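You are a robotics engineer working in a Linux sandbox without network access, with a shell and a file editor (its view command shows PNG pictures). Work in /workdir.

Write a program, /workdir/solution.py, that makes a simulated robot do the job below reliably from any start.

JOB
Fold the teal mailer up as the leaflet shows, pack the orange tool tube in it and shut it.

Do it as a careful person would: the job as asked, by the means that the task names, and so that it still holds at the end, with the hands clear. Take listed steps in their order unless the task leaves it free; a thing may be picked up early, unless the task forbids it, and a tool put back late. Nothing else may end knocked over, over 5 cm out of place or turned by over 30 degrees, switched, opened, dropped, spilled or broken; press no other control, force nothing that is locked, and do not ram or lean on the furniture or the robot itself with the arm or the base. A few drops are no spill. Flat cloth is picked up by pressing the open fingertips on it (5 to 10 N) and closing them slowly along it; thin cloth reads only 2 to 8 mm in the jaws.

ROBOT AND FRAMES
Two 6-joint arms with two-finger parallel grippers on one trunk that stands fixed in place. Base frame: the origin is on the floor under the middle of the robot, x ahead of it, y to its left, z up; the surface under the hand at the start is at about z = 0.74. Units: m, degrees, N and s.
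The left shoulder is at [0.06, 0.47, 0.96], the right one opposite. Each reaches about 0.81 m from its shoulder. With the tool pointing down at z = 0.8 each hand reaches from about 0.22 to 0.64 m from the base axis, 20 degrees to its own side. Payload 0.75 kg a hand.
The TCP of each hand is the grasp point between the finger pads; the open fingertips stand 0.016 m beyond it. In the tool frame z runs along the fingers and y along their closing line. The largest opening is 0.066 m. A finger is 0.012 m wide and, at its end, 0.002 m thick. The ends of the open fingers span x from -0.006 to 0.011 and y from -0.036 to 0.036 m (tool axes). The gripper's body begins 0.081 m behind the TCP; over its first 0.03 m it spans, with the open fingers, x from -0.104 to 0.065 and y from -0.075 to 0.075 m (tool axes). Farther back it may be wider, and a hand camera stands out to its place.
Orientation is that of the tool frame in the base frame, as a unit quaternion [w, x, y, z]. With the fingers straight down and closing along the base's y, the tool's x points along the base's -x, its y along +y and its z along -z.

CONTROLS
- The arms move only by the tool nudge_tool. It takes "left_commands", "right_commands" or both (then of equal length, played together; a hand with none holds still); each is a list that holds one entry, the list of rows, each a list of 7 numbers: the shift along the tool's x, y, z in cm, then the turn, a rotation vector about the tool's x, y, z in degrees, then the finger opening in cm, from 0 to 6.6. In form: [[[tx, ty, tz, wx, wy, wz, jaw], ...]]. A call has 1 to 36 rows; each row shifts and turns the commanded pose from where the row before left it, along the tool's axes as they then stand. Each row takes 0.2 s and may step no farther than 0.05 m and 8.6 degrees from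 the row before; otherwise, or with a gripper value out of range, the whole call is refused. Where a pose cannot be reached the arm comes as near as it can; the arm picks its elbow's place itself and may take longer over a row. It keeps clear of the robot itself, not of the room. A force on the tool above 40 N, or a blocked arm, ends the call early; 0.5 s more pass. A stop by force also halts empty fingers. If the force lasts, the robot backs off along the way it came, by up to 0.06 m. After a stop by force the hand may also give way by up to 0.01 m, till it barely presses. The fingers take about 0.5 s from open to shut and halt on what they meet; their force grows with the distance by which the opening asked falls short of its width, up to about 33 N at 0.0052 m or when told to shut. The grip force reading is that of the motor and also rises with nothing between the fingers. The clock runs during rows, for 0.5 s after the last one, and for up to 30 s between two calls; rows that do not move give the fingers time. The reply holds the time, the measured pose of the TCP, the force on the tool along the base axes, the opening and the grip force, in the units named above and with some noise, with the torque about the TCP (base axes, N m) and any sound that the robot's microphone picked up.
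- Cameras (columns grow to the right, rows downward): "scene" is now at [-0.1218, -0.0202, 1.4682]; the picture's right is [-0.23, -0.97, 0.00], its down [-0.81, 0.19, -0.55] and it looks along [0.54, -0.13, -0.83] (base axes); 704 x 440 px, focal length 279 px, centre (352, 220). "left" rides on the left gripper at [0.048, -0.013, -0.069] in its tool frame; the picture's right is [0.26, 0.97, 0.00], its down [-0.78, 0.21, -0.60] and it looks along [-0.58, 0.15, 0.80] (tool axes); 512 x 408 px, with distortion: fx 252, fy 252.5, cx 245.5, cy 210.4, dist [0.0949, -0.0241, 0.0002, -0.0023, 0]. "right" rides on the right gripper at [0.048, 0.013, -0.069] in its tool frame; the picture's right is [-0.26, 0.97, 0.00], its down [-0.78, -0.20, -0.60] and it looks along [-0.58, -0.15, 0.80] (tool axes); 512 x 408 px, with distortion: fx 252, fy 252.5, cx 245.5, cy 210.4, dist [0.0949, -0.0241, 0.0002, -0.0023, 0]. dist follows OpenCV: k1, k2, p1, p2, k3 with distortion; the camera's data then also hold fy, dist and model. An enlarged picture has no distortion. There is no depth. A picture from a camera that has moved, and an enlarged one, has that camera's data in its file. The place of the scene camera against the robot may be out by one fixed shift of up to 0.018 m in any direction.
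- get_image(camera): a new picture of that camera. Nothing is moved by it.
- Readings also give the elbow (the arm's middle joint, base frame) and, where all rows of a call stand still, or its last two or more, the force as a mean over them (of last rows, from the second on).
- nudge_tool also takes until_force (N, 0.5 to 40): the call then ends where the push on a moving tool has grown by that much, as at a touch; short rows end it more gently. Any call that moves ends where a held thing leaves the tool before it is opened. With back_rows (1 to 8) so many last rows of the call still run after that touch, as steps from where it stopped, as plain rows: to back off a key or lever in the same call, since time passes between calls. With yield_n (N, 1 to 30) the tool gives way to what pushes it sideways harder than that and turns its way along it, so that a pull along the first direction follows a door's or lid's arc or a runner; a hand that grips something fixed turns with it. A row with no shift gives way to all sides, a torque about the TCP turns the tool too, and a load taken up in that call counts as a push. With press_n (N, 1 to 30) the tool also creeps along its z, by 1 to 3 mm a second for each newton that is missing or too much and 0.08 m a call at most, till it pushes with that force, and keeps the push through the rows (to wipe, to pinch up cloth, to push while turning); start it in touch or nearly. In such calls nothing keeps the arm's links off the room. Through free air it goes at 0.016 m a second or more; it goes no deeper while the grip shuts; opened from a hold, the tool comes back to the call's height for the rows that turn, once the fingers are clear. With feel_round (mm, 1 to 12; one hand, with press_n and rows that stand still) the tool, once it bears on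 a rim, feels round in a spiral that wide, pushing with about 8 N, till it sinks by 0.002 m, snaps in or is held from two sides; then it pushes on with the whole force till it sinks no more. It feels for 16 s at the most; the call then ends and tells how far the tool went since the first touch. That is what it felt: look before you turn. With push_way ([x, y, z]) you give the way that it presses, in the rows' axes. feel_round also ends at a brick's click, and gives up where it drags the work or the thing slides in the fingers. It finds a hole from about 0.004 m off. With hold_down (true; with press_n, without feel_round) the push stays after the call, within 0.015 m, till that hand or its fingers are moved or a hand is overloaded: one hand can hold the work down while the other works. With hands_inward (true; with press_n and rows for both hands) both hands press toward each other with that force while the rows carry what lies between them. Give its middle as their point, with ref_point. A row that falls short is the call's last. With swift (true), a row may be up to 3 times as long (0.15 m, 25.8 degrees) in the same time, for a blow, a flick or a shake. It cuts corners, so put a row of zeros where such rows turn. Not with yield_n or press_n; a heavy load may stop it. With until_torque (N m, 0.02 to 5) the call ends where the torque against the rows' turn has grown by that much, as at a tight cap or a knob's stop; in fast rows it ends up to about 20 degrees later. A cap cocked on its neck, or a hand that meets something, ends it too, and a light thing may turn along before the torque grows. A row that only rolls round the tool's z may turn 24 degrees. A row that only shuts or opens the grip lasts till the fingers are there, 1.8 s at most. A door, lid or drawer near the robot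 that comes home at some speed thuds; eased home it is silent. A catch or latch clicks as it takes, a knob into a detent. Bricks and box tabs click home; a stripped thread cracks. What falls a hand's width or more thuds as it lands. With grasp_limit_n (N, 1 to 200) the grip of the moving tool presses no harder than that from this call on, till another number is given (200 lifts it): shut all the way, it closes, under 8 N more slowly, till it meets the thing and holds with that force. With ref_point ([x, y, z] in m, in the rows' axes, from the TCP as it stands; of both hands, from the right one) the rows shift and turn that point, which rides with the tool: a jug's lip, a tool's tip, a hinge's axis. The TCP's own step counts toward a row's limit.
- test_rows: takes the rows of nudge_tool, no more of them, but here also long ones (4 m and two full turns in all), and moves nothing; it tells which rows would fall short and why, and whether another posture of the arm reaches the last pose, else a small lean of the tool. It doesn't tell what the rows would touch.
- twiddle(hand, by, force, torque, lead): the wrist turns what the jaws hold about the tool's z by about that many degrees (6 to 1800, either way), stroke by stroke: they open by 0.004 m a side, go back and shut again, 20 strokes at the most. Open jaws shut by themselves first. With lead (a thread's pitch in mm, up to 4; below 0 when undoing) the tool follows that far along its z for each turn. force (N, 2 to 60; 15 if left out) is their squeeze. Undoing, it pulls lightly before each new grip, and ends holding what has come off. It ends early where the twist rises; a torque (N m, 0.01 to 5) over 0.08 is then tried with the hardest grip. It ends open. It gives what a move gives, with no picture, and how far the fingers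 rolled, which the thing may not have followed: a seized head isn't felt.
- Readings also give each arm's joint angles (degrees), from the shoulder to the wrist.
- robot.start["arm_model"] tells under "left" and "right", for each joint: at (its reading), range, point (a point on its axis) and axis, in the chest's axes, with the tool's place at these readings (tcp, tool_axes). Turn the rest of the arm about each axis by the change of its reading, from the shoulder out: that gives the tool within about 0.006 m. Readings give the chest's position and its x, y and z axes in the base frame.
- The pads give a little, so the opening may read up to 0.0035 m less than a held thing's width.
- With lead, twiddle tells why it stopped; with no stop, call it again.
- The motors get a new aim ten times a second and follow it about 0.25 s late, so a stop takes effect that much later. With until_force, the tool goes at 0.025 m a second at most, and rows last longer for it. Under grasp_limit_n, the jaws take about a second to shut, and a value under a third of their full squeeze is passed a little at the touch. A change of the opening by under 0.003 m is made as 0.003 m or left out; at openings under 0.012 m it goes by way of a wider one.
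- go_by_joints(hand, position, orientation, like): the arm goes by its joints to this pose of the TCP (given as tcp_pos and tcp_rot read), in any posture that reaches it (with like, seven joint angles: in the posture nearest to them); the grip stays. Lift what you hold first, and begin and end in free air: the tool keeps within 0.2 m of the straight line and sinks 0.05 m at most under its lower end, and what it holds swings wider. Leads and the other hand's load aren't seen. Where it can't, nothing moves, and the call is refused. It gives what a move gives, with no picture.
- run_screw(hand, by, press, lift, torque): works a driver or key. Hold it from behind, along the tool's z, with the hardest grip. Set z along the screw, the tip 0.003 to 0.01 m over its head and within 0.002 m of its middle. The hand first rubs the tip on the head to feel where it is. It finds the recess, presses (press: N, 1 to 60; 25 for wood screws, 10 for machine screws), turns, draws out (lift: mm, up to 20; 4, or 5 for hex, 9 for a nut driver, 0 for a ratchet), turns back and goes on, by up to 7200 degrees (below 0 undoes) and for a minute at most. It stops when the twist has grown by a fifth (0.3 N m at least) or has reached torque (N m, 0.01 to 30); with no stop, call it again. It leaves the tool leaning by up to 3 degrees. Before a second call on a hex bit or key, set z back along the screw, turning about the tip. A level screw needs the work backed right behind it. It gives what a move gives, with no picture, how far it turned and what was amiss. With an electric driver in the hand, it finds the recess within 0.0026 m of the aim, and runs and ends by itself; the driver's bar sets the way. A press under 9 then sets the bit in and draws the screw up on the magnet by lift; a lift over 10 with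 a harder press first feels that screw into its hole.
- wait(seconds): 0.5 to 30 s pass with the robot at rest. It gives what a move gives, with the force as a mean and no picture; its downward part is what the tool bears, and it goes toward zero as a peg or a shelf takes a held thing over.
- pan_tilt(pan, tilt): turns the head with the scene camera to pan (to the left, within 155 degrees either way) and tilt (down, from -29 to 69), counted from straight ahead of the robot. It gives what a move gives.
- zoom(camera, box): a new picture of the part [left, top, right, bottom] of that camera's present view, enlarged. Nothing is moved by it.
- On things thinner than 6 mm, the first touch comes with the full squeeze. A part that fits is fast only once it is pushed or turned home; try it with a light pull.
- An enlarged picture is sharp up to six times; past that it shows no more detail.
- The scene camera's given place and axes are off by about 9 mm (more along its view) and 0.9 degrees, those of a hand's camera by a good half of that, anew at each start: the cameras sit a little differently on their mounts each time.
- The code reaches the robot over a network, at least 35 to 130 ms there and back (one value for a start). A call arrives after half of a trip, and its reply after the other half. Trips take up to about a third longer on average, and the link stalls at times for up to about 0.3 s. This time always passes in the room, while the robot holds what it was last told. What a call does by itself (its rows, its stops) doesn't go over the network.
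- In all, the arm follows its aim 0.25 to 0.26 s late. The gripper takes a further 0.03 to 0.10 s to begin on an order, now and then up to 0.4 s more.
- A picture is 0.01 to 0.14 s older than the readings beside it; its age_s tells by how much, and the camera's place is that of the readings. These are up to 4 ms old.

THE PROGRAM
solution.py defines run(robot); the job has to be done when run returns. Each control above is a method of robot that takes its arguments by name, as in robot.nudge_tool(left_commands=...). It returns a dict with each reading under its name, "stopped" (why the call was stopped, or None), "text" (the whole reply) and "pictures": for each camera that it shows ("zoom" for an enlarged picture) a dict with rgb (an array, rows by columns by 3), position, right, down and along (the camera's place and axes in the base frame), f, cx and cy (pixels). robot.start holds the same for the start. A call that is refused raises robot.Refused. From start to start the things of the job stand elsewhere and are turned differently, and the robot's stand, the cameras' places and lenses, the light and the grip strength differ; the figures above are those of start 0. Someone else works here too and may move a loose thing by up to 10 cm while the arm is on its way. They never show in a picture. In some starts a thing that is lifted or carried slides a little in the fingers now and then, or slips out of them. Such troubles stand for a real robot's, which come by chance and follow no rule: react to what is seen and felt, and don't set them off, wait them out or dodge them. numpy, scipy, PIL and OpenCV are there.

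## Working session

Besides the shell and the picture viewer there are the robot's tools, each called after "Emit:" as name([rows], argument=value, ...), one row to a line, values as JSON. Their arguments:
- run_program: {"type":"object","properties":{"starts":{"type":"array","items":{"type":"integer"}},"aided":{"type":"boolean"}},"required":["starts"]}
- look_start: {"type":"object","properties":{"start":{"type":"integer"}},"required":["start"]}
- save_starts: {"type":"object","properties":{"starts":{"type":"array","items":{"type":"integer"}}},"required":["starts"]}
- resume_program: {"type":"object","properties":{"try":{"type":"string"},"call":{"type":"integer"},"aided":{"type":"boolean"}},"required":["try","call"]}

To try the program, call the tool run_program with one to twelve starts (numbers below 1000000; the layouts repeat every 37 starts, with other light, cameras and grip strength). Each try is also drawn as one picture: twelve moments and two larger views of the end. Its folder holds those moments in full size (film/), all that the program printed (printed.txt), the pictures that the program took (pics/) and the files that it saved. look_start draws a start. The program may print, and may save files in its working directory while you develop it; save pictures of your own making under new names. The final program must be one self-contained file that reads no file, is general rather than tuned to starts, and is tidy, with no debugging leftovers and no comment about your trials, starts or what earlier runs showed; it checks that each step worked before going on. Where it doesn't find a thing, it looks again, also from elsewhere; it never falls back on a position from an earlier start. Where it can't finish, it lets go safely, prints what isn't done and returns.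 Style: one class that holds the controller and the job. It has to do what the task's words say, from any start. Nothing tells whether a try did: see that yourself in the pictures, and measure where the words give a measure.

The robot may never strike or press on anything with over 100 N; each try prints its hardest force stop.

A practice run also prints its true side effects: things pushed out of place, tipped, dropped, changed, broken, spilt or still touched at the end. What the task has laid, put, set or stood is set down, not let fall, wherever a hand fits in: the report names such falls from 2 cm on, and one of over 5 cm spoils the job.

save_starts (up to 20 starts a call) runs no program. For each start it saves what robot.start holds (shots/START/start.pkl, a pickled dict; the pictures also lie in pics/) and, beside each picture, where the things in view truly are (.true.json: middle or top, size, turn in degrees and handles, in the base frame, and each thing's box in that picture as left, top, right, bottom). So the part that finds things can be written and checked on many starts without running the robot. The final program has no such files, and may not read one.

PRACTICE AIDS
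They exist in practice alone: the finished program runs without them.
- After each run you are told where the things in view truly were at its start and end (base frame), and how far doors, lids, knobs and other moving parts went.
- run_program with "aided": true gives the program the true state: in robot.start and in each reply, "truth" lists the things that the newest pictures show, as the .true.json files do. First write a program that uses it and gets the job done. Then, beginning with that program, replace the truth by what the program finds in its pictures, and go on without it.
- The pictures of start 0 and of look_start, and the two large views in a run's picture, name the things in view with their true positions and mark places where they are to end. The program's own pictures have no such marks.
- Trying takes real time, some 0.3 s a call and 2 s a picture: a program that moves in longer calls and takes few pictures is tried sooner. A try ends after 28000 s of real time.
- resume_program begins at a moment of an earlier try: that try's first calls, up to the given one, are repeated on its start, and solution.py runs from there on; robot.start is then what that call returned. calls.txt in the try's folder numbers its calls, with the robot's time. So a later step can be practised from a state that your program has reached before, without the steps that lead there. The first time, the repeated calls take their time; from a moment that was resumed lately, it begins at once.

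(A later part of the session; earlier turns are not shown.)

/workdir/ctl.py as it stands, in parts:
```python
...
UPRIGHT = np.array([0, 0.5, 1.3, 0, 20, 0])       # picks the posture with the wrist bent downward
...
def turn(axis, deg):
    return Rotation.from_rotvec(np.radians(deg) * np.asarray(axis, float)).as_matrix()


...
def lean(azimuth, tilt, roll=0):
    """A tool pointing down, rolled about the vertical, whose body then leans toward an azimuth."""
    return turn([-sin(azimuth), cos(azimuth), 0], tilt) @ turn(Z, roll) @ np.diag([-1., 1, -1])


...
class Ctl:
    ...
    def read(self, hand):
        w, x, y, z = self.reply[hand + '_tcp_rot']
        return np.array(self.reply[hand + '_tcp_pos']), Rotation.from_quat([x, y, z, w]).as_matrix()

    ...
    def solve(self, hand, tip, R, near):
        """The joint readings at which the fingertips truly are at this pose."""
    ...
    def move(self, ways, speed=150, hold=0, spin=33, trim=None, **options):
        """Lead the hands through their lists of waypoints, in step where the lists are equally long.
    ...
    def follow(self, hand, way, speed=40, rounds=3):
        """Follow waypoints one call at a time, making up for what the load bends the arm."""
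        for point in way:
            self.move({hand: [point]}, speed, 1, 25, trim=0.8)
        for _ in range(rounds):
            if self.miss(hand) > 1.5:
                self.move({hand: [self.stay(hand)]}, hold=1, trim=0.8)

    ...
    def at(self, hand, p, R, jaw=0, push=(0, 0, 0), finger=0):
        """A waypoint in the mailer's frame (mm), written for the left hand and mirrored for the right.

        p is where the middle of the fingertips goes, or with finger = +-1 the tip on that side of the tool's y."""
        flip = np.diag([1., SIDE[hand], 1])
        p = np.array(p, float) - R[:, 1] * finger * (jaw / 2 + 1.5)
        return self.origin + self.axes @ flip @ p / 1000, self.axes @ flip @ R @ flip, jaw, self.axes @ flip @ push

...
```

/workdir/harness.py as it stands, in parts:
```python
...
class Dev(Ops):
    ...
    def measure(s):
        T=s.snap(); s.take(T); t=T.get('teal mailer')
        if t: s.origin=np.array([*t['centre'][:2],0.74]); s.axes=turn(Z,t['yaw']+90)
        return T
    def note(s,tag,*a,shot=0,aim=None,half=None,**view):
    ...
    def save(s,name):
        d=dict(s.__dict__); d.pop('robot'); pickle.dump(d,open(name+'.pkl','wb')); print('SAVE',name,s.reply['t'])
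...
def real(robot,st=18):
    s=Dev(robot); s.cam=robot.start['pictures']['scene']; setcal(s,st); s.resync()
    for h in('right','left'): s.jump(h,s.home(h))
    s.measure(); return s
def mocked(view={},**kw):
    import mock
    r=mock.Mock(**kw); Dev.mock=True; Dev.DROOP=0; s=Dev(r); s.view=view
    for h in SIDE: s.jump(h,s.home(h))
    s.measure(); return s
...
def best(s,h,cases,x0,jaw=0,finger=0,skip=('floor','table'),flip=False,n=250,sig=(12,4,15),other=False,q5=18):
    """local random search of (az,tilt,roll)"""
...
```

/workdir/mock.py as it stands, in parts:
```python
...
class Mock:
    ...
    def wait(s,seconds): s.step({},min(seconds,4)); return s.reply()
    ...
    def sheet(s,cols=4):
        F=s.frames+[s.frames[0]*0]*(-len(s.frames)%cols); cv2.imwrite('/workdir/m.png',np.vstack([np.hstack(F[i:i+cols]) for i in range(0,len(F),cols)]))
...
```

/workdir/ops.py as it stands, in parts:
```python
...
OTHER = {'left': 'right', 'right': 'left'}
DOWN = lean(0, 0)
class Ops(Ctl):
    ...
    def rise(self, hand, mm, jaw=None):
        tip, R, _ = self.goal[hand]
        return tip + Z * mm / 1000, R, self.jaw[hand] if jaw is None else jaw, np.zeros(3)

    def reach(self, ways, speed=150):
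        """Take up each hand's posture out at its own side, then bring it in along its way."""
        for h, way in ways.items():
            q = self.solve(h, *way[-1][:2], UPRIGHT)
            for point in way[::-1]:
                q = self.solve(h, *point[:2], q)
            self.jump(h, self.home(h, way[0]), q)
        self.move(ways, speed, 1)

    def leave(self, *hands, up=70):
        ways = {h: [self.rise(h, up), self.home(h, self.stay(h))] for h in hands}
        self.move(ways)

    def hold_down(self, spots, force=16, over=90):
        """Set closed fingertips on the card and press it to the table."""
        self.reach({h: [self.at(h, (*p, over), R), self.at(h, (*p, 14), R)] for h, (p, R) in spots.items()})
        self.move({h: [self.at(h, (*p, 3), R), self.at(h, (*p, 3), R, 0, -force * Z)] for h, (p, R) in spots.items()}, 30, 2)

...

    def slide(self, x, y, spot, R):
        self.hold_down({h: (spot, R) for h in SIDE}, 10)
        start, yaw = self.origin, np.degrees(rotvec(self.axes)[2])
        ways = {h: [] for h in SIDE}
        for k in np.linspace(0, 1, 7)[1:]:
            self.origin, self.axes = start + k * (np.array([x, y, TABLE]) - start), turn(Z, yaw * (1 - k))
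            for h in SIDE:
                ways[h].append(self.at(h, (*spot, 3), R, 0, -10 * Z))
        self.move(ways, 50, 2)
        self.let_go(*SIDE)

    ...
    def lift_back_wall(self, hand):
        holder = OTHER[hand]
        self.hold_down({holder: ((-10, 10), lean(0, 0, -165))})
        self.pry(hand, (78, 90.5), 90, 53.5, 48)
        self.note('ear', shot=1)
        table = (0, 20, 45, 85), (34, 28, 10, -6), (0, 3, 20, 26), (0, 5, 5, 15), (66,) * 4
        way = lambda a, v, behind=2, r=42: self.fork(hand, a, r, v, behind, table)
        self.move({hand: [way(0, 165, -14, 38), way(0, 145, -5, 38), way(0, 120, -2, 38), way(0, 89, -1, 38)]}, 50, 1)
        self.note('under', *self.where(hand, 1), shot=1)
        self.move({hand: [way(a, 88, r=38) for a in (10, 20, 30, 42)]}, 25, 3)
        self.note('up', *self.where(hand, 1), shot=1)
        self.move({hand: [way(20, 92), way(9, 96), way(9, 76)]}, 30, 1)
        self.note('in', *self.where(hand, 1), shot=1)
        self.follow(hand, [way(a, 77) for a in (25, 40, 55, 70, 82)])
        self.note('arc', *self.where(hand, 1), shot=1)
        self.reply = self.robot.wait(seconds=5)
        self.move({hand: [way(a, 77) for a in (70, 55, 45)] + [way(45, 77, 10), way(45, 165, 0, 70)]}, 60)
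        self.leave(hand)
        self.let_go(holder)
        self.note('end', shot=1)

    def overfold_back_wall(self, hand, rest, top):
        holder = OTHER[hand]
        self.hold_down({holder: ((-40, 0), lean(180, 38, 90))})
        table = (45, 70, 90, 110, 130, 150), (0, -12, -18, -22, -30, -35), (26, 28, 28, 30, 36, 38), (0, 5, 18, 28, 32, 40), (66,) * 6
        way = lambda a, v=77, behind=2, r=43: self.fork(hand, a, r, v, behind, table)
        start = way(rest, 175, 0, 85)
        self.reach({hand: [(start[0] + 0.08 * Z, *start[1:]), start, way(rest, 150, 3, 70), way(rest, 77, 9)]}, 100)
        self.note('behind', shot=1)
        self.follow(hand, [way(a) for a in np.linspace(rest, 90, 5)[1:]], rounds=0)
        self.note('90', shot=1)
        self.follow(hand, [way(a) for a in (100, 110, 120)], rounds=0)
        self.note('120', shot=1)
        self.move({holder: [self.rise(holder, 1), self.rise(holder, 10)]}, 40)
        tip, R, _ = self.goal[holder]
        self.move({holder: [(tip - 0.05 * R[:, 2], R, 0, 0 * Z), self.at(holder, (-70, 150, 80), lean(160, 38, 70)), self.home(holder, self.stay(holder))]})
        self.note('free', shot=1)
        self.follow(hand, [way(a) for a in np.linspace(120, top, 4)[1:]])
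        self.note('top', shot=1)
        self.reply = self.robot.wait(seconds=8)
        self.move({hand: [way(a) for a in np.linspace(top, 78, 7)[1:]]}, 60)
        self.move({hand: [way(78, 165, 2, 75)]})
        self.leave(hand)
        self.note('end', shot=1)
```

```bash
cd /workdir && cat > m1.py <<'E'
from harness import *
s=mocked(x=0.36,y=-0.02,yaw=45,ang={'back wall':55})
P=lambda a,r,v,b:np.array([56.5,0,1.5])+turn(-Y,a)@[r,v,-b]
for a,r in((40,125),(40,105),(55,105),(70,85),(85,65),(110,62),(148,62)):
    print(a,r)
    for x0 in((25,80,90),(25,75,-90),(25,70,180),(10,50,90)): best(s,'left',[(P(a,r,20,12),{'back wall':a})],x0,skip=(),n=150)
print('holder')
for p in((-30,0,5),(-40,0,5)):
    print(p)
    for x0 in((160,45,-75),(150,45,60),(170,45,0),(170,40,180)): best(s,'right',[(p,{'back wall':a}) for a in(100,112,125)],x0,skip=('floor','table','front wall'),n=150)
E
time python3 m1.py
```

```text
40 125
   17 [18 75 96] rail|table [ -20   60   70  -74   86 -128]
   19 [  23   79 -171] finger-1|lid [-19  59  75 -80  84 147]
   19 [ 31  82 205] finger1|lid [-19  56  84 -89  81 145]
   -22 [12 51 94] finger1|lid [ -24   52   68  -52   78 -143]
40 105
   0 [44 78 98] d405|table [ -23   51   99 -103   69  -84]
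   15 [   7   78 -179] cam|table [-22  70  52 -71  97 131]
   13 [  7  74 188] d405|tuck flap [-22  68  54 -68  95 123]
   -12 [ 0 66 65] rail|tuck flap [ -24   69   46  -59   97 -123]
55 105
   17 [  8  81 107] rail|table [ -23   66   59  -75   96 -152]
   28 [  23   88 -128] rail|leaflet [-22  61  76 -89  88 108]
   26 [ 23  89 235] finger-1|lid [-22  62  76 -89  89 105]
   22 [  7  78 105] rail|table [ -23   65   59  -72   95 -152]
70 85
   28 [ 1 71 63] rail|tuck flap [ -28   64   55  -65   94 -118]
   32 [  24   80 -124] finger1|lid [-26  55  83 -87  79 105]
   30 [ 26  84 239] rail|table [-26  56  84 -91  81 107]
   28 [-1 71 59] finger1|lid [ -28   66   52  -65   96 -118]
85 65
   35 [ 3 60 75] rail|tuck flap [ -31   57   65  -59   83 -129]
   36 [  10   62 -103] finger1|lid [-31  55  70 -65  77  56]
   35 [ 19  75 230] finger1|lid [-29  56  80 -81  77 103]
   34 [ 4 60 89] finger1|lid [ -31   57   66  -60   81 -142]
110 62
   40 [20 56 82]  [ -35   46   86  -69   61 -118]
   39 [  21   64 -142] finger-1|back wall [-34  49  85 -77  65 112]
   38 [ 22  67 221] finger-1|back wall [-33  50  86 -81  67 113]
   37 [-2 46 89] finger-1|lid [ -38   53   64  -47   78 -155]
148 62
   37 [-3 32 13] finger-1|lid [-46  52  64 -34  69 -90]
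   37 [  52   33 -154] finger1|lid [-52  36  95 -41  25  91]
   37 [ 38  27 214] finger1|lid [-51  40  85 -31  40  71]
   37 [ 1 31 76] finger1|lid [ -46   49   68  -35   65 -152]
holder
(-30, 0, 5)
   12 [167  49 -59] rail|table [ 57  37 119  -2 -25 -45]
   13 [170  44 132] d405|table [ 57  36 117   5 -18 139]
   13 [168  49 -56] rail|table [ 57  37 119   1 -25 -44]
   15 [145  41 200] cam|lid [ 49  37 112 -74 -21 -77]
(-40, 0, 5)
   16 [166  46 -60] rail|tuck flap [ 57  35 120  -4 -21 -44]
   14 [178  44  88] rail|lid [ 61  35 119  30 -20  72]
   16 [158  47 -62] rail|tuck flap [ 53  36 120 -25 -24 -26]
   14 [180  44  93] rail|table [ 62  35 118  35 -20  72]
real	0m4.352s
user	0m4.498s
sys	0m0.056s
```

```bash
cd /workdir && python3 - <<'E'
s=open('ops.py').read()
i=s.index("    def overfold_back_wall(")
s=s[:i]+'''    def against(self, hand, p, normal, R, gap=0, jaw=0, finger=0):
        """A waypoint with the fingertips' leading corner on the card's face, whose mid-plane passes through p."""
        lead = 5.3 * abs(R[:, 0] @ normal) + (0.8 if finger else 1.6) * abs(R[:, 1] @ normal)
        return self.at(hand, p + normal * (1.5 + lead + gap), R, jaw, finger=finger)

    def overfold_back_wall(self, hand, rest, top):
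        holder = OTHER[hand]
        self.hold_down({holder: ((-38, 0), lean(165, 45, -62))}, near=-UPRIGHT)
        knots = 40, 55, 70, 85, 110, 150
        def way(a, gap=0):
            r, az, tilt, roll = (np.interp(a, knots, row) for row in (
                (125, 108, 85, 64, 62, 62), (23, 23, 23, 18, 18, 18), (79, 82, 78, 68, 58, 45), (-170, -140, -125, -122, -128, -130)))
            F = turn(-Y, a)
            return self.against(hand, np.array([56.5, 0, 1.5]) + F @ [r, 10, 0], -F[:, 2], lean(az, tilt, roll), gap)
        tip, R, *more = way(rest, 12)
        out = tip - 0.14 * (R[:, 2] * [1, 1, 0])
        self.reach({hand: [(out + 0.08 * Z, R, *more), (out, R, *more), way(rest, 12)]}, 100)
        self.note('behind', shot=1)
        self.follow(hand, [way(a) for a in np.linspace(rest, 90, 5)[1:]], rounds=0)
        self.note('90', shot=1)
        self.follow(hand, [way(a) for a in (100, 111, 122)], rounds=1)
        self.note('120', shot=1)
        self.move({holder: [self.rise(holder, 1), self.rise(holder, 6)]}, 40)
        tip, R, _ = self.goal[holder]
        self.move({holder: [(tip - 0.11 * R[:, 2], R, 0, 0 * Z)]})
        self.leave(holder, up=0)
        self.note('free', shot=1)
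        self.follow(hand, [way(a) for a in np.linspace(122, top, 4)[1:]])
        self.note('top', shot=1)
        self.reply = self.robot.wait(seconds=8)
        self.move({hand: [way(a) for a in np.linspace(top, 80, 7)[1:]] + [way(80, 30)]}, 60)
        self.leave(hand, up=30)
        self.note('end', shot=1)
'''
s=s.replace("def reach(self, ways, speed=150):","def reach(self, ways, speed=150, near=UPRIGHT):").replace("q = self.solve(h, *way[-1][:2], UPRIGHT)","q = self.solve(h, *way[-1][:2], near)")
s=s.replace("force=16, over=90):","force=16, over=90, near=UPRIGHT):").replace("for h, (p, R) in spots.items()})\n        self.move({h: [self.at(h, (*p, 3)","for h, (p, R) in spots.items()}, near=near)\n        self.move({h: [self.at(h, (*p, 3)")
s=s.replace("def slide(self, x, y, spot, R):","def slide(self, x, y, heading, spot, R):").replace("turn(Z, yaw * (1 - k))","turn(Z, yaw + k * (heading - yaw))").replace("90, 53.5, 48)","90, 53.5, 40)")
open('ops.py','w').write(s)
E
cat > m1.py <<'E'
from harness import *
for e,mu in((17,.8),(17,.5)):
  s=mocked(dict(az=135,el=20,half=0.27),x=0.36,y=-0.02,yaw=45,ang={'back wall':44,'left back ear':e},mu=mu,tube=(.3,.5,0)); s.robot.m.geom('leaflet').pos[0]=0.595
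  s.overfold_back_wall('left',44,147)
s.robot.sheet(3)
E
time python3 m1.py
```

```text
behind  | bw=42 lbe=17 l=-1 | M[1 0 0] -0 t0 lerr[ 0 -1  4] rerr[5 2 3] [floor|R f-1 28.1N]
90  | bw=85 lbe=17 l=12 | M[1 0 0] -0 t0 lerr[ 3 -3  5] lF[ 5  1 -1] rerr[6 2 3] [floor|R f-1 23.4N] [L f1|lid 4.4N]
120  | bw=117 lbe=11 low=-4 lwt=3 l=16 rfe=1 row=1 | M[1 0 1] 0 t1 lerr[ 2 -3  6] lF[ 8 -5 10] rerr[6 3 4] [floor|R f-1 35.6N] [L f1|lid 12.0N] [L back ear|L outer 23.5N] [L f-1|lid 4.0N] [R back ear|R outer 0.1N] [lid|R rail 0.8N] NEAR [R rail|lid -0] [R rail|tuck flap 0] [R d405|tuck flap 1]
free  | bw=122 lbe=4 low=-1 lwt=1 l=19 | M[-5  3  1] 0 t0 lerr[-9  2  1] lF[ 3 -3  7] [floor|R f-1 15.3N] [L f1|lid 10.5N] [lid|R rail 0.9N] [L back ear|L outer 12.6N] [R rail|tuck flap 0.6N] [L f-1|lid 3.5N] NEAR [R rail|lid -0] [R rail|tuck flap -0] [R d405|tuck flap 3] [R rail|deck 6]
top  | bw=143 lbe=-5 l=36 rbe=-9 | M[-5  3  0] 0 t0 lerr[-4 -2  1] lF[-3 -1 17] rerr[ 1 -1  6] [L f1|lid 3.0N] [L f-1|lid 20.0N] [L back ear|L outer 14.4N] [R back ear|R outer 4.9N] [floor|L back ear 69.6N] [floor|R back ear 64.3N]
end  | bw=86 lbe=17 l=22 | M[-10   4   0] 1 t0 rerr[ 1 -1  7] [floor|L back ear 40.2N] [floor|R back ear 38.2N] [L f1|lid 4.5N] [L f-1|lid 16.8N] [L back ear|L outer 11.6N] [R back ear|R outer 2.9N]
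behind  | bw=42 lbe=17 l=-1 | M[2 1 0] -0 t0 lerr[ 0 -1  4] rerr[5 2 3] [floor|R f-1 27.4N]
90  | bw=86 lbe=17 l=12 | M[2 1 0] -0 t0 lerr[ 3 -3  5] lF[ 5  1 -1] rerr[6 2 3] [floor|R f-1 23.4N] [L f1|lid 3.9N]
120  | bw=118 lbe=10 low=-3 lwt=3 l=15 rfe=1 row=1 | M[2 1 1] -0 t1 lerr[ 2 -3  6] lF[ 8 -5 10] rerr[6 3 4] [floor|R f-1 35.0N] [L f1|lid 12.1N] [L back ear|L outer 23.1N] [L f-1|lid 4.0N] [R back ear|R outer 0.1N] [lid|R rail 0.9N] NEAR [R rail|lid -0] [R rail|tuck flap 0] [R d405|tuck flap 1]
free  | bw=121 lbe=2 l=20 | M[-8  4  0] 1 t0 lerr[-11   3   1] lF[ 2 -2  8] [floor|R f-1 12.4N] [L f1|lid 9.4N] [lid|R rail 1.0N] [L back ear|L outer 10.3N] [R rail|tuck flap 1.9N] [L f-1|lid 3.3N] NEAR [R rail|lid -0] [R rail|tuck flap -0] [R d405|tuck flap 2] [R rail|deck 6]
top  | bw=142 lbe=-4 l=15 rbe=-9 | M[-8  4  0] 1 t0 lerr[-4 -2  2] lF[-6  0 20] rerr[ 1 -1  6] [L f1|lid 4.9N] [L f-1|lid 17.7N] [L back ear|L outer 13.8N] [floor|L back ear 67.6N] [floor|R back ear 62.5N] [R back ear|R outer 4.8N]
end  | bw=86 lbe=17 l=11 | M[-41   1   0] 4 t0 rerr[ 1 -1  7] 
real	0m6.971s
user	0m7.022s
sys	0m0.072s
```

View /workdir/m.png

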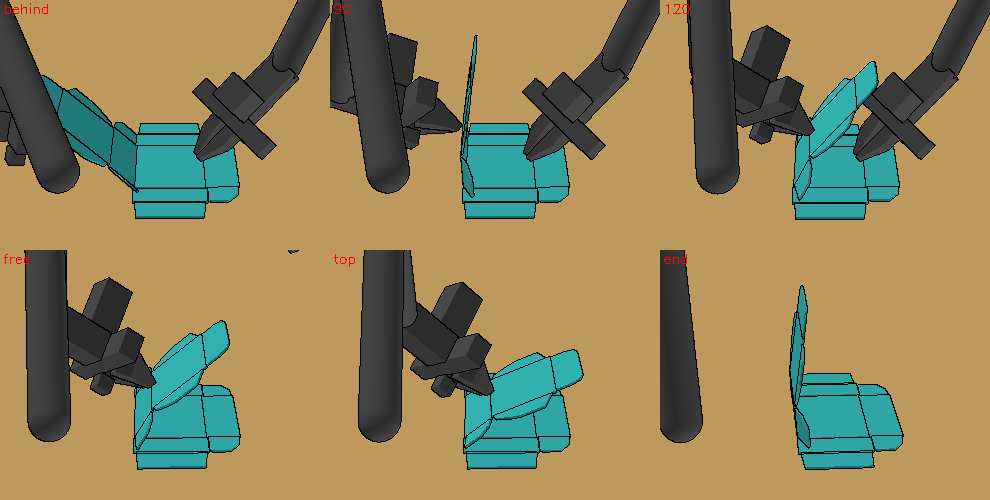

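```bash
cd /workdir && sed -i 's/(125, 108, 85, 64, 62, 62)/(125, 108, 85, 56, 49, 49)/' ops.py && cat > m1.py <<'E'
from harness import *
s=mocked(dict(az=135,el=20,half=0.27),x=0.32,y=-0.04,yaw=1,tube=(.3,.5,0)); s.robot.m.geom('leaflet').pos[0]=0.625
s.slide(0.28,0,0,(0,115),DOWN); s.note('A'); s.measure()
s.lift_back_wall('left'); s.measure(); s.robot.m.geom('leaflet').pos[0]=0.595
s.slide(0.36,-0.02,45,(0,115),DOWN); s.note('B'); s.measure()
s.overfold_back_wall('left',s.ang['back wall'],147)
E
time python3 m1.py | cut -c1-330
cat > solution.py <<'E'
import sys; sys.path.insert(0,'/workdir')
from harness import *
def run(robot):
    s=real(robot)
    s.slide(0.28,-0.02,0,(0,115),DOWN); s.note('A',shot=1); s.measure(); s.save('a')
    s.lift_back_wall('left'); s.measure(); s.save('b')
    s.slide(0.36,-0.06,45,(0,115),DOWN); s.note('B',shot=1); s.measure(); s.save('c')
    s.overfold_back_wall('left',s.ang['back wall'],147); s.measure(); s.save('d')
E
```

```text
A  |  | M[10 -6  0] 0 t0 [L f1|L outer 9.0N] [L f-1|L outer 9.3N] [R f1|R outer 11.5N] [R f-1|R outer 12.8N]
pry 0.1 1.5 |  | M[0 0 0] -0 t0 lerr[-1  2  1] [floor|R f1 14.3N] [floor|R f-1 13.6N] [L f1|table 19.4N] [L back ear|L f1 6.1N]
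ear  | lbe=23 | M[0 0 0] -0 t0 lerr[-1  1 -2] [floor|R f1 6.9N] [floor|R f-1 6.7N] [L back ear|L f1 5.1N] NEAR [L f-1|R rail 30]
under 94.2 93.2 0.2 | bw=1 lbe=31 l=-1 | M[0 0 0] -0 t0 lerr[ 0  4 -3] [floor|R f1 6.8N] [floor|R f-1 6.6N] [L back ear|L f1 2.4N] [L f1|table 12.6N]
up 90.4 93.3 19.3 | bw=32 lbe=23 l=-1 | M[0 0 0] -0 t0 lerr[ 4  5 -6] [floor|R f1 3.5N] [floor|R f-1 3.4N] [L back ear|L f1 4.2N] [back|L f1 2.4N] NEAR [L rail|table 7]
in 98.7 78.5 1.5 | bw=16 lbe=29 l=-2 | M[0 0 0] -0 t0 lerr[ 1  2 -5] [floor|R f1 3.5N] [floor|R f-1 3.5N] [L back ear|L f1 3.3N] [back|L f1 1.7N] NEAR [L rail|table 8]
arc 66.1 77.3 46.2 | bw=80 lbe=23 | M[-1  1  0] 1 t0 lerr[2 0 3] lF[ 4  5 -4] rerr[-2  1  0] [floor|R f1 12.7N] [floor|R f-1 12.8N] [back|L f1 10.0N] [L back ear|L f1 0.2N] NEAR [L f-1|R rail 14]
end  | bw=46 lbe=23 l=-1 | M[-2  1  0] 1 t0 lerr[-3  1  2] [floor|R f1 11.6N] [floor|R f-1 11.8N] [back|L f1 5.2N] NEAR [L f-1|R rail 12]
B  | bw=46 lbe=23 l=-1 | M[-4  4  0] -10 t0 [L f1|L outer 13.0N] [L f-1|L outer 11.7N] [R f1|R outer 15.2N] [R f-1|R outer 15.7N]Traceback (most recent call last):
  File "/workdir/m1.py", line 6, in <module>
    s.overfold_back_wall('left',s.ang['back wall'],147)
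    ~~~~~~~~~~~~~~~~~~~~^^^^^^^^^^^^^^^^^^^^^^^^^^^^^^^
  File "/workdir/ops.py", line 121, in overfold_back_wall
    self.reach({hand: [(out + 0.08 * Z, R, *more), (out, R, *more), way(rest, 12)]}, 100)
    ~~~~~~~~~~^^^^^^^^^^^^^^^^^^^^^^^^^^^^^^^^^^^^^^^^^^^^^^^^^^^^^^^^^^^^^^^^^^^^^^^^^^^
  File "/workdir/ops.py", line 24, in reach
    q = self.solve(h, *way[-1][:2], near)
  File "/workdir/ctl.py", line 115, in solve
    raise Trouble(f'the {hand} hand cannot reach {tip.round(3)}')
ctl.Trouble: the left hand cannot reach [0.472 0.076 0.814]

real	0m8.266s
user	0m8.384s
sys	0m0.060s
```

```bash
cd /workdir && ls && cat ctl.py
```

```text
__pycache__
cal.pkl
cal2.pkl
cal3.pkl
core.py
ctl.py
dev.py
flat.png
harness.py
kin.py
last.sh
m.png
m1.py
mock.py
mont.py
o.txt
ops.py
pics
plot.py
runs
shots
solution.py
start0
t1.py
t10.py
t11.py
t12.py
t2.py
t3.py
t4.py
t5.py
t6.py
t7.py
t8.py
t9.py
views.pkl
vis.py
import numpy as np
from scipy.spatial.transform import Rotation

SIDE = {'left': 1, 'right': -1}
TABLE = 0.74
TIP = np.array([0.0047, 0, 0.016])           # middle of the fingertips, tool frame
SERVO = np.array([130, 220, 250, 35, 125, 10.])   # joint stiffness, N m / rad
MOST_TRIM = np.radians([4, 2.5, 2, 7, 2.5, 5])
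Q_LOW = np.radians([-175, -104, 2, -175, -105, -175])
Q_HIGH = np.radians([175, 70, 178, 175, 126, 175])
UPRIGHT = np.array([0, 0.5, 1.3, 0, 20, 0])       # picks the posture with the wrist bent downward
READ_SIGN = {'left': np.array([-1, 1, 1, -1, 1, -1]), 'right': np.ones(6)}
FLANGE = np.array([[0, 0, 1], [0, 1, 0], [-1, 0, 0.]])
X, Y, Z = np.eye(3)


def cos(deg):
    return np.cos(np.radians(deg))


def sin(deg):
    return np.sin(np.radians(deg))


def turn(axis, deg):
    return Rotation.from_rotvec(np.radians(deg) * np.asarray(axis, float)).as_matrix()


def rotvec(R):
    return Rotation.from_matrix(R).as_rotvec()


def lean(azimuth, tilt, roll=0):
    """A tool pointing down, rolled about the vertical, whose body then leans toward an azimuth."""
    return turn([-sin(azimuth), cos(azimuth), 0], tilt) @ turn(Z, roll) @ np.diag([-1., 1, -1])


def shoulder(hand):
    return np.array([0.06, 0.47 * SIDE[hand], 0.96])


def forward(hand, q):
    """TCP position and axes, and each joint's axis and a point on it."""
    d = np.degrees(q)
    waist = turn(Z, d[0])
    upper = waist @ turn(Y, d[1])
    fore = upper @ turn(Y, d[2] - 90)
    twist = fore @ turn(X, d[3])
    bend = twist @ turn(Y, d[4])
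    elbow = shoulder(hand) + upper @ [0.06, 0, 0.3]
    wrist = elbow + 0.3 * fore[:, 0]
    axes = np.array([Z, upper[:, 1], fore[:, 1], fore[:, 0], twist[:, 1], bend[:, 0]])
    points = np.array([shoulder(hand), shoulder(hand), elbow, wrist, wrist, wrist])
    return wrist + 0.2 * bend[:, 0], bend @ turn(X, d[5]) @ FLANGE, axes, points


def inverse(hand, p, R, near):
    """The joint angles nearest to `near` that put the TCP at p, R; None when out of reach."""
    w = p - 0.2 * R[:, 2] - shoulder(hand)
    a, b, d, crook = np.hypot(0.06, 0.3), 0.3, np.linalg.norm(w), np.arctan2(0.06, 0.3)
    if d >= a + b:
        return None
    q1 = np.arctan2(w[1], w[0])
    q2 = np.arctan2(np.hypot(w[0], w[1]), w[2]) - np.arccos((a * a + d * d - b * b) / (2 * a * d)) - crook
    q3 = np.pi - np.arccos((a * a + b * b - d * d) / (2 * a * b)) + crook
    N = (turn(Z, np.degrees(q1)) @ turn(Y, np.degrees(q2 + q3) - 90)).T @ R @ FLANGE.T
    q4, q5, q6 = np.arctan2(N[1, 0], -N[2, 0]), np.arccos(np.clip(N[0, 0], -1, 1)), np.arctan2(N[0, 1], N[0, 2])
    both = [np.array([q1, q2, q3, q4, q5, q6]),
            np.array([q1, q2, q3, q4 - np.copysign(np.pi, q4), -q5, q6 - np.copysign(np.pi, q6)])]
    return min(both, key=lambda q: np.abs(q - near).sum())


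class Trouble(Exception):
    """A step went wrong."""


class Ctl:
    DROOP = 1

    def __init__(self, robot):
        self.robot, self.reply = robot, robot.start
        self.fault = {h: np.zeros(12) for h in SIDE}     # joint offsets, then shift and turn of the arm's foot
        self.jaw = {h: 66. for h in SIDE}
        self.sent, self.goal, self.push, self.drift, self.trim = {}, {}, {}, {}, {}
        self.origin, self.axes = np.array([0.3, 0, TABLE]), np.eye(3)    # the mailer's frame
        self.resync()

    # ------------------------------------------------------------------ arms

    def read(self, hand):
        w, x, y, z = self.reply[hand + '_tcp_rot']
        return np.array(self.reply[hand + '_tcp_pos']), Rotation.from_quat([x, y, z, w]).as_matrix()

    def joints(self, hand):
        q = np.radians(np.delete(self.reply[hand + '_joint angles'], 2)) * READ_SIGN[hand]
        fine = inverse(hand, *self.read(hand), q)
        return q if fine is None or np.abs(fine - q).max() > 0.02 else fine

    @staticmethod
    def true_tcp(hand, q, fault):
        p, R = forward(hand, q + fault[:6])[:2]
        foot = Rotation.from_rotvec(fault[9:12]).as_matrix()
        return shoulder(hand) + fault[6:9] + foot @ (p - shoulder(hand)), foot @ R

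    def true_tip(self, hand):
        p, R = self.true_tcp(hand, self.joints(hand), self.fault[hand])
        return p + R @ TIP, R

    def solve(self, hand, tip, R, near):
        """The joint readings at which the fingertips truly are at this pose."""
        fault = self.fault[hand]
        foot = Rotation.from_rotvec(fault[9:12]).as_matrix()
        q = inverse(hand, shoulder(hand) + foot.T @ (tip - R @ TIP - fault[6:9] - shoulder(hand)), foot.T @ R, near)
        if q is None or (q - fault[:6] < Q_LOW).any() or (q - fault[:6] > Q_HIGH).any():
            raise Trouble(f'the {hand} hand cannot reach {tip.round(3)}')
        return q - fault[:6]

    def resync(self):
        """Take the measured poses as the commanded ones, as the robot does after a stop."""
        for h in SIDE:
            self.sent[h] = self.read(h)
            self.goal[h] = (*self.true_tip(h), self.joints(h))
            self.push[h], self.drift[h], self.trim[h] = np.zeros(3), np.zeros(6), np.zeros(6)

    def command(self, hand):
        """The pose to ask for, so that the soft, rubbing joints end at the goal and push as wanted."""
        tip, _, q = self.goal[hand]
        _, R, axes, points = forward(hand, q)
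        moment = 0.88 * (points[2] - points[0]) + 1.44 * (points[3] - points[0]) + 0.103 * R[:, 2] - 0.014 * R[:, 0]
        load = 9.81 * np.cross(axes[1], Z) @ moment
        droop = np.array([-0.02, -0.175 * load, -0.35, 0.05, -0.17, -0.08])
        friction = self.drift[hand] * [0.14, 0.52 + 0.075 * load, 0.42, 0.17, 0.18, 0.15]
        give = np.cross(axes, tip - points) @ self.push[hand] / SERVO
        return forward(hand, q + self.trim[hand] + np.radians(self.DROOP * droop + friction) + give)[:2]

    def row(self, hand):
        (p0, R0), (p, R) = self.sent[hand], self.command(hand)
        step, twist = p - p0, np.degrees(rotvec(R0.T @ R))
        share = 1 / max(1, np.linalg.norm(step) / 0.049, np.linalg.norm(twist) / 8.5)
        self.sent[hand] = p0 + share * step, R0 @ turn(twist, share)
        return [float(a) for a in (*(100 * share * R0.T @ step), *(share * twist), self.jaw[hand] / 10)]

    def jump(self, hand, way, near=UPRIGHT):
        """Go by the joints; this also ties the commanded pose to a known one."""
        tip, R = way[:2]
        q = self.solve(hand, tip, R, near)
        self.drift[hand], self.push[hand], self.trim[hand] = np.sign(q - self.joints(hand)), np.zeros(3), np.zeros(6)
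        self.goal[hand] = tip, R, q
        p, R = self.sent[hand] = self.command(hand)
        x, y, z, w = map(float, Rotation.from_matrix(R).as_quat())
        like = np.insert(np.degrees(q) * READ_SIGN[hand], 2, 0)
        self.reply = self.robot.go_by_joints(hand=hand, position=[float(a) for a in p], orientation=[w, x, y, z],
                                             like=[float(a) for a in like])

    def plan(self, ways, speed, spin):
        """Cut each hand's way into steps of one row: (tip, R, joints, jaw, the leg's last jaw, push)."""
        legs = {}
        for h, way in ways.items():
            last, legs[h] = (*self.goal[h][:2], self.jaw[h], self.push[h]), []
            for point in way:
                twist = np.degrees(rotvec(last[1].T @ point[1]))
                need = max(5000 * np.linalg.norm(point[0] - last[0]) / speed, 5 * np.linalg.norm(twist) / spin,
                           np.linalg.norm(point[3] - last[3]) / 6, abs(point[2] - last[2]) / 22, 1)
                legs[h].append([last, point, twist, int(np.ceil(need - 1e-6))])
                last = point
        if len({len(leg) for leg in legs.values()}) == 1:
            for together in zip(*legs.values()):
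                count = max(leg[3] for leg in together)
                for leg in together:
                    leg[3] = count
        steps = {h: [] for h in legs}
        for h in legs:
            q = self.goal[h][2]
            for a, b, twist, count in legs[h]:
                for k in np.arange(1, count + 1) / count:
                    tip, R = a[0] + (b[0] - a[0]) * k, a[1] @ turn(twist, k)
                    q = self.solve(h, tip, R, q)
                    steps[h].append((tip, R, q, a[2] + (b[2] - a[2]) * k, b[2], a[3] + (b[3] - a[3]) * k))
        return steps

    def move(self, ways, speed=150, hold=0, spin=33, trim=None, **options):
        """Lead the hands through their lists of waypoints, in step where the lists are equally long.

        With trim, that share of the present error is added to what the hands lean against a load; else that fades."""
        steps = self.plan(ways, speed, spin)
        total = max(map(len, steps.values())) + hold
        trims = {h: (self.trim[h], np.zeros(6) if trim is None else
                     np.clip(self.trim[h] + trim * (self.goal[h][2] - self.joints(h)), -MOST_TRIM, MOST_TRIM)) for h in steps}
        for first in range(0, total, 36):
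            rows = {h: [] for h in steps}
            for h in steps:
                for i in range(first, min(first + 36, total)):
                    tip, R, q, jaw, last_jaw, self.push[h] = steps[h][min(i, len(steps[h]) - 1)]
                    self.drift[h] = np.clip(self.drift[h] + (q - self.goal[h][2]) / 0.002, -1, 1)
                    self.trim[h] = trims[h][0] + (trims[h][1] - trims[h][0]) * min(1, (i + 1) / min(len(steps[h]), 4))
                    self.goal[h] = tip, R, q
                    if abs(jaw - last_jaw) < 3.5 or jaw < 12 and last_jaw < self.jaw[h]:
                        self.jaw[h] = last_jaw
                    elif abs(jaw - self.jaw[h]) > 3.5 and jaw >= 12:
                        self.jaw[h] = jaw
                    rows[h].append(self.row(h))
            self.reply = self.robot.nudge_tool(**{h + '_commands': [r] for h, r in rows.items()}, **options)
            if self.reply['stopped']:
                self.resync()
                raise Trouble(self.reply['stopped'])

    def stay(self, hand):
        return *self.goal[hand][:2], self.jaw[hand], self.push[hand]

    def miss(self, hand):
        return 1000 * np.linalg.norm(self.true_tip(hand)[0] - self.goal[hand][0])

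    def follow(self, hand, way, speed=40, rounds=3):
        """Follow waypoints one call at a time, making up for what the load bends the arm."""
        for point in way:
            self.move({hand: [point]}, speed, 1, 25, trim=0.8)
        for _ in range(rounds):
            if self.miss(hand) > 1.5:
                self.move({hand: [self.stay(hand)]}, hold=1, trim=0.8)

    # ------------------------------------------------------ the mailer's frame

    def at(self, hand, p, R, jaw=0, push=(0, 0, 0), finger=0):
        """A waypoint in the mailer's frame (mm), written for the left hand and mirrored for the right.

        p is where the middle of the fingertips goes, or with finger = +-1 the tip on that side of the tool's y."""
        flip = np.diag([1., SIDE[hand], 1])
        p = np.array(p, float) - R[:, 1] * finger * (jaw / 2 + 1.5)
        return self.origin + self.axes @ flip @ p / 1000, self.axes @ flip @ R @ flip, jaw, self.axes @ flip @ push

    def where(self, hand, finger=0):
        """The measured place of a fingertip, in the terms of at()."""
        tip, R = self.true_tip(hand)
        tip = tip + R[:, 1] * finger * SIDE[hand] * (self.reply[hand + '_grip_width'] / 2 + 0.0015)
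        return 1000 * self.axes.T @ (tip - self.origin) * [1, SIDE[hand], 1]
```

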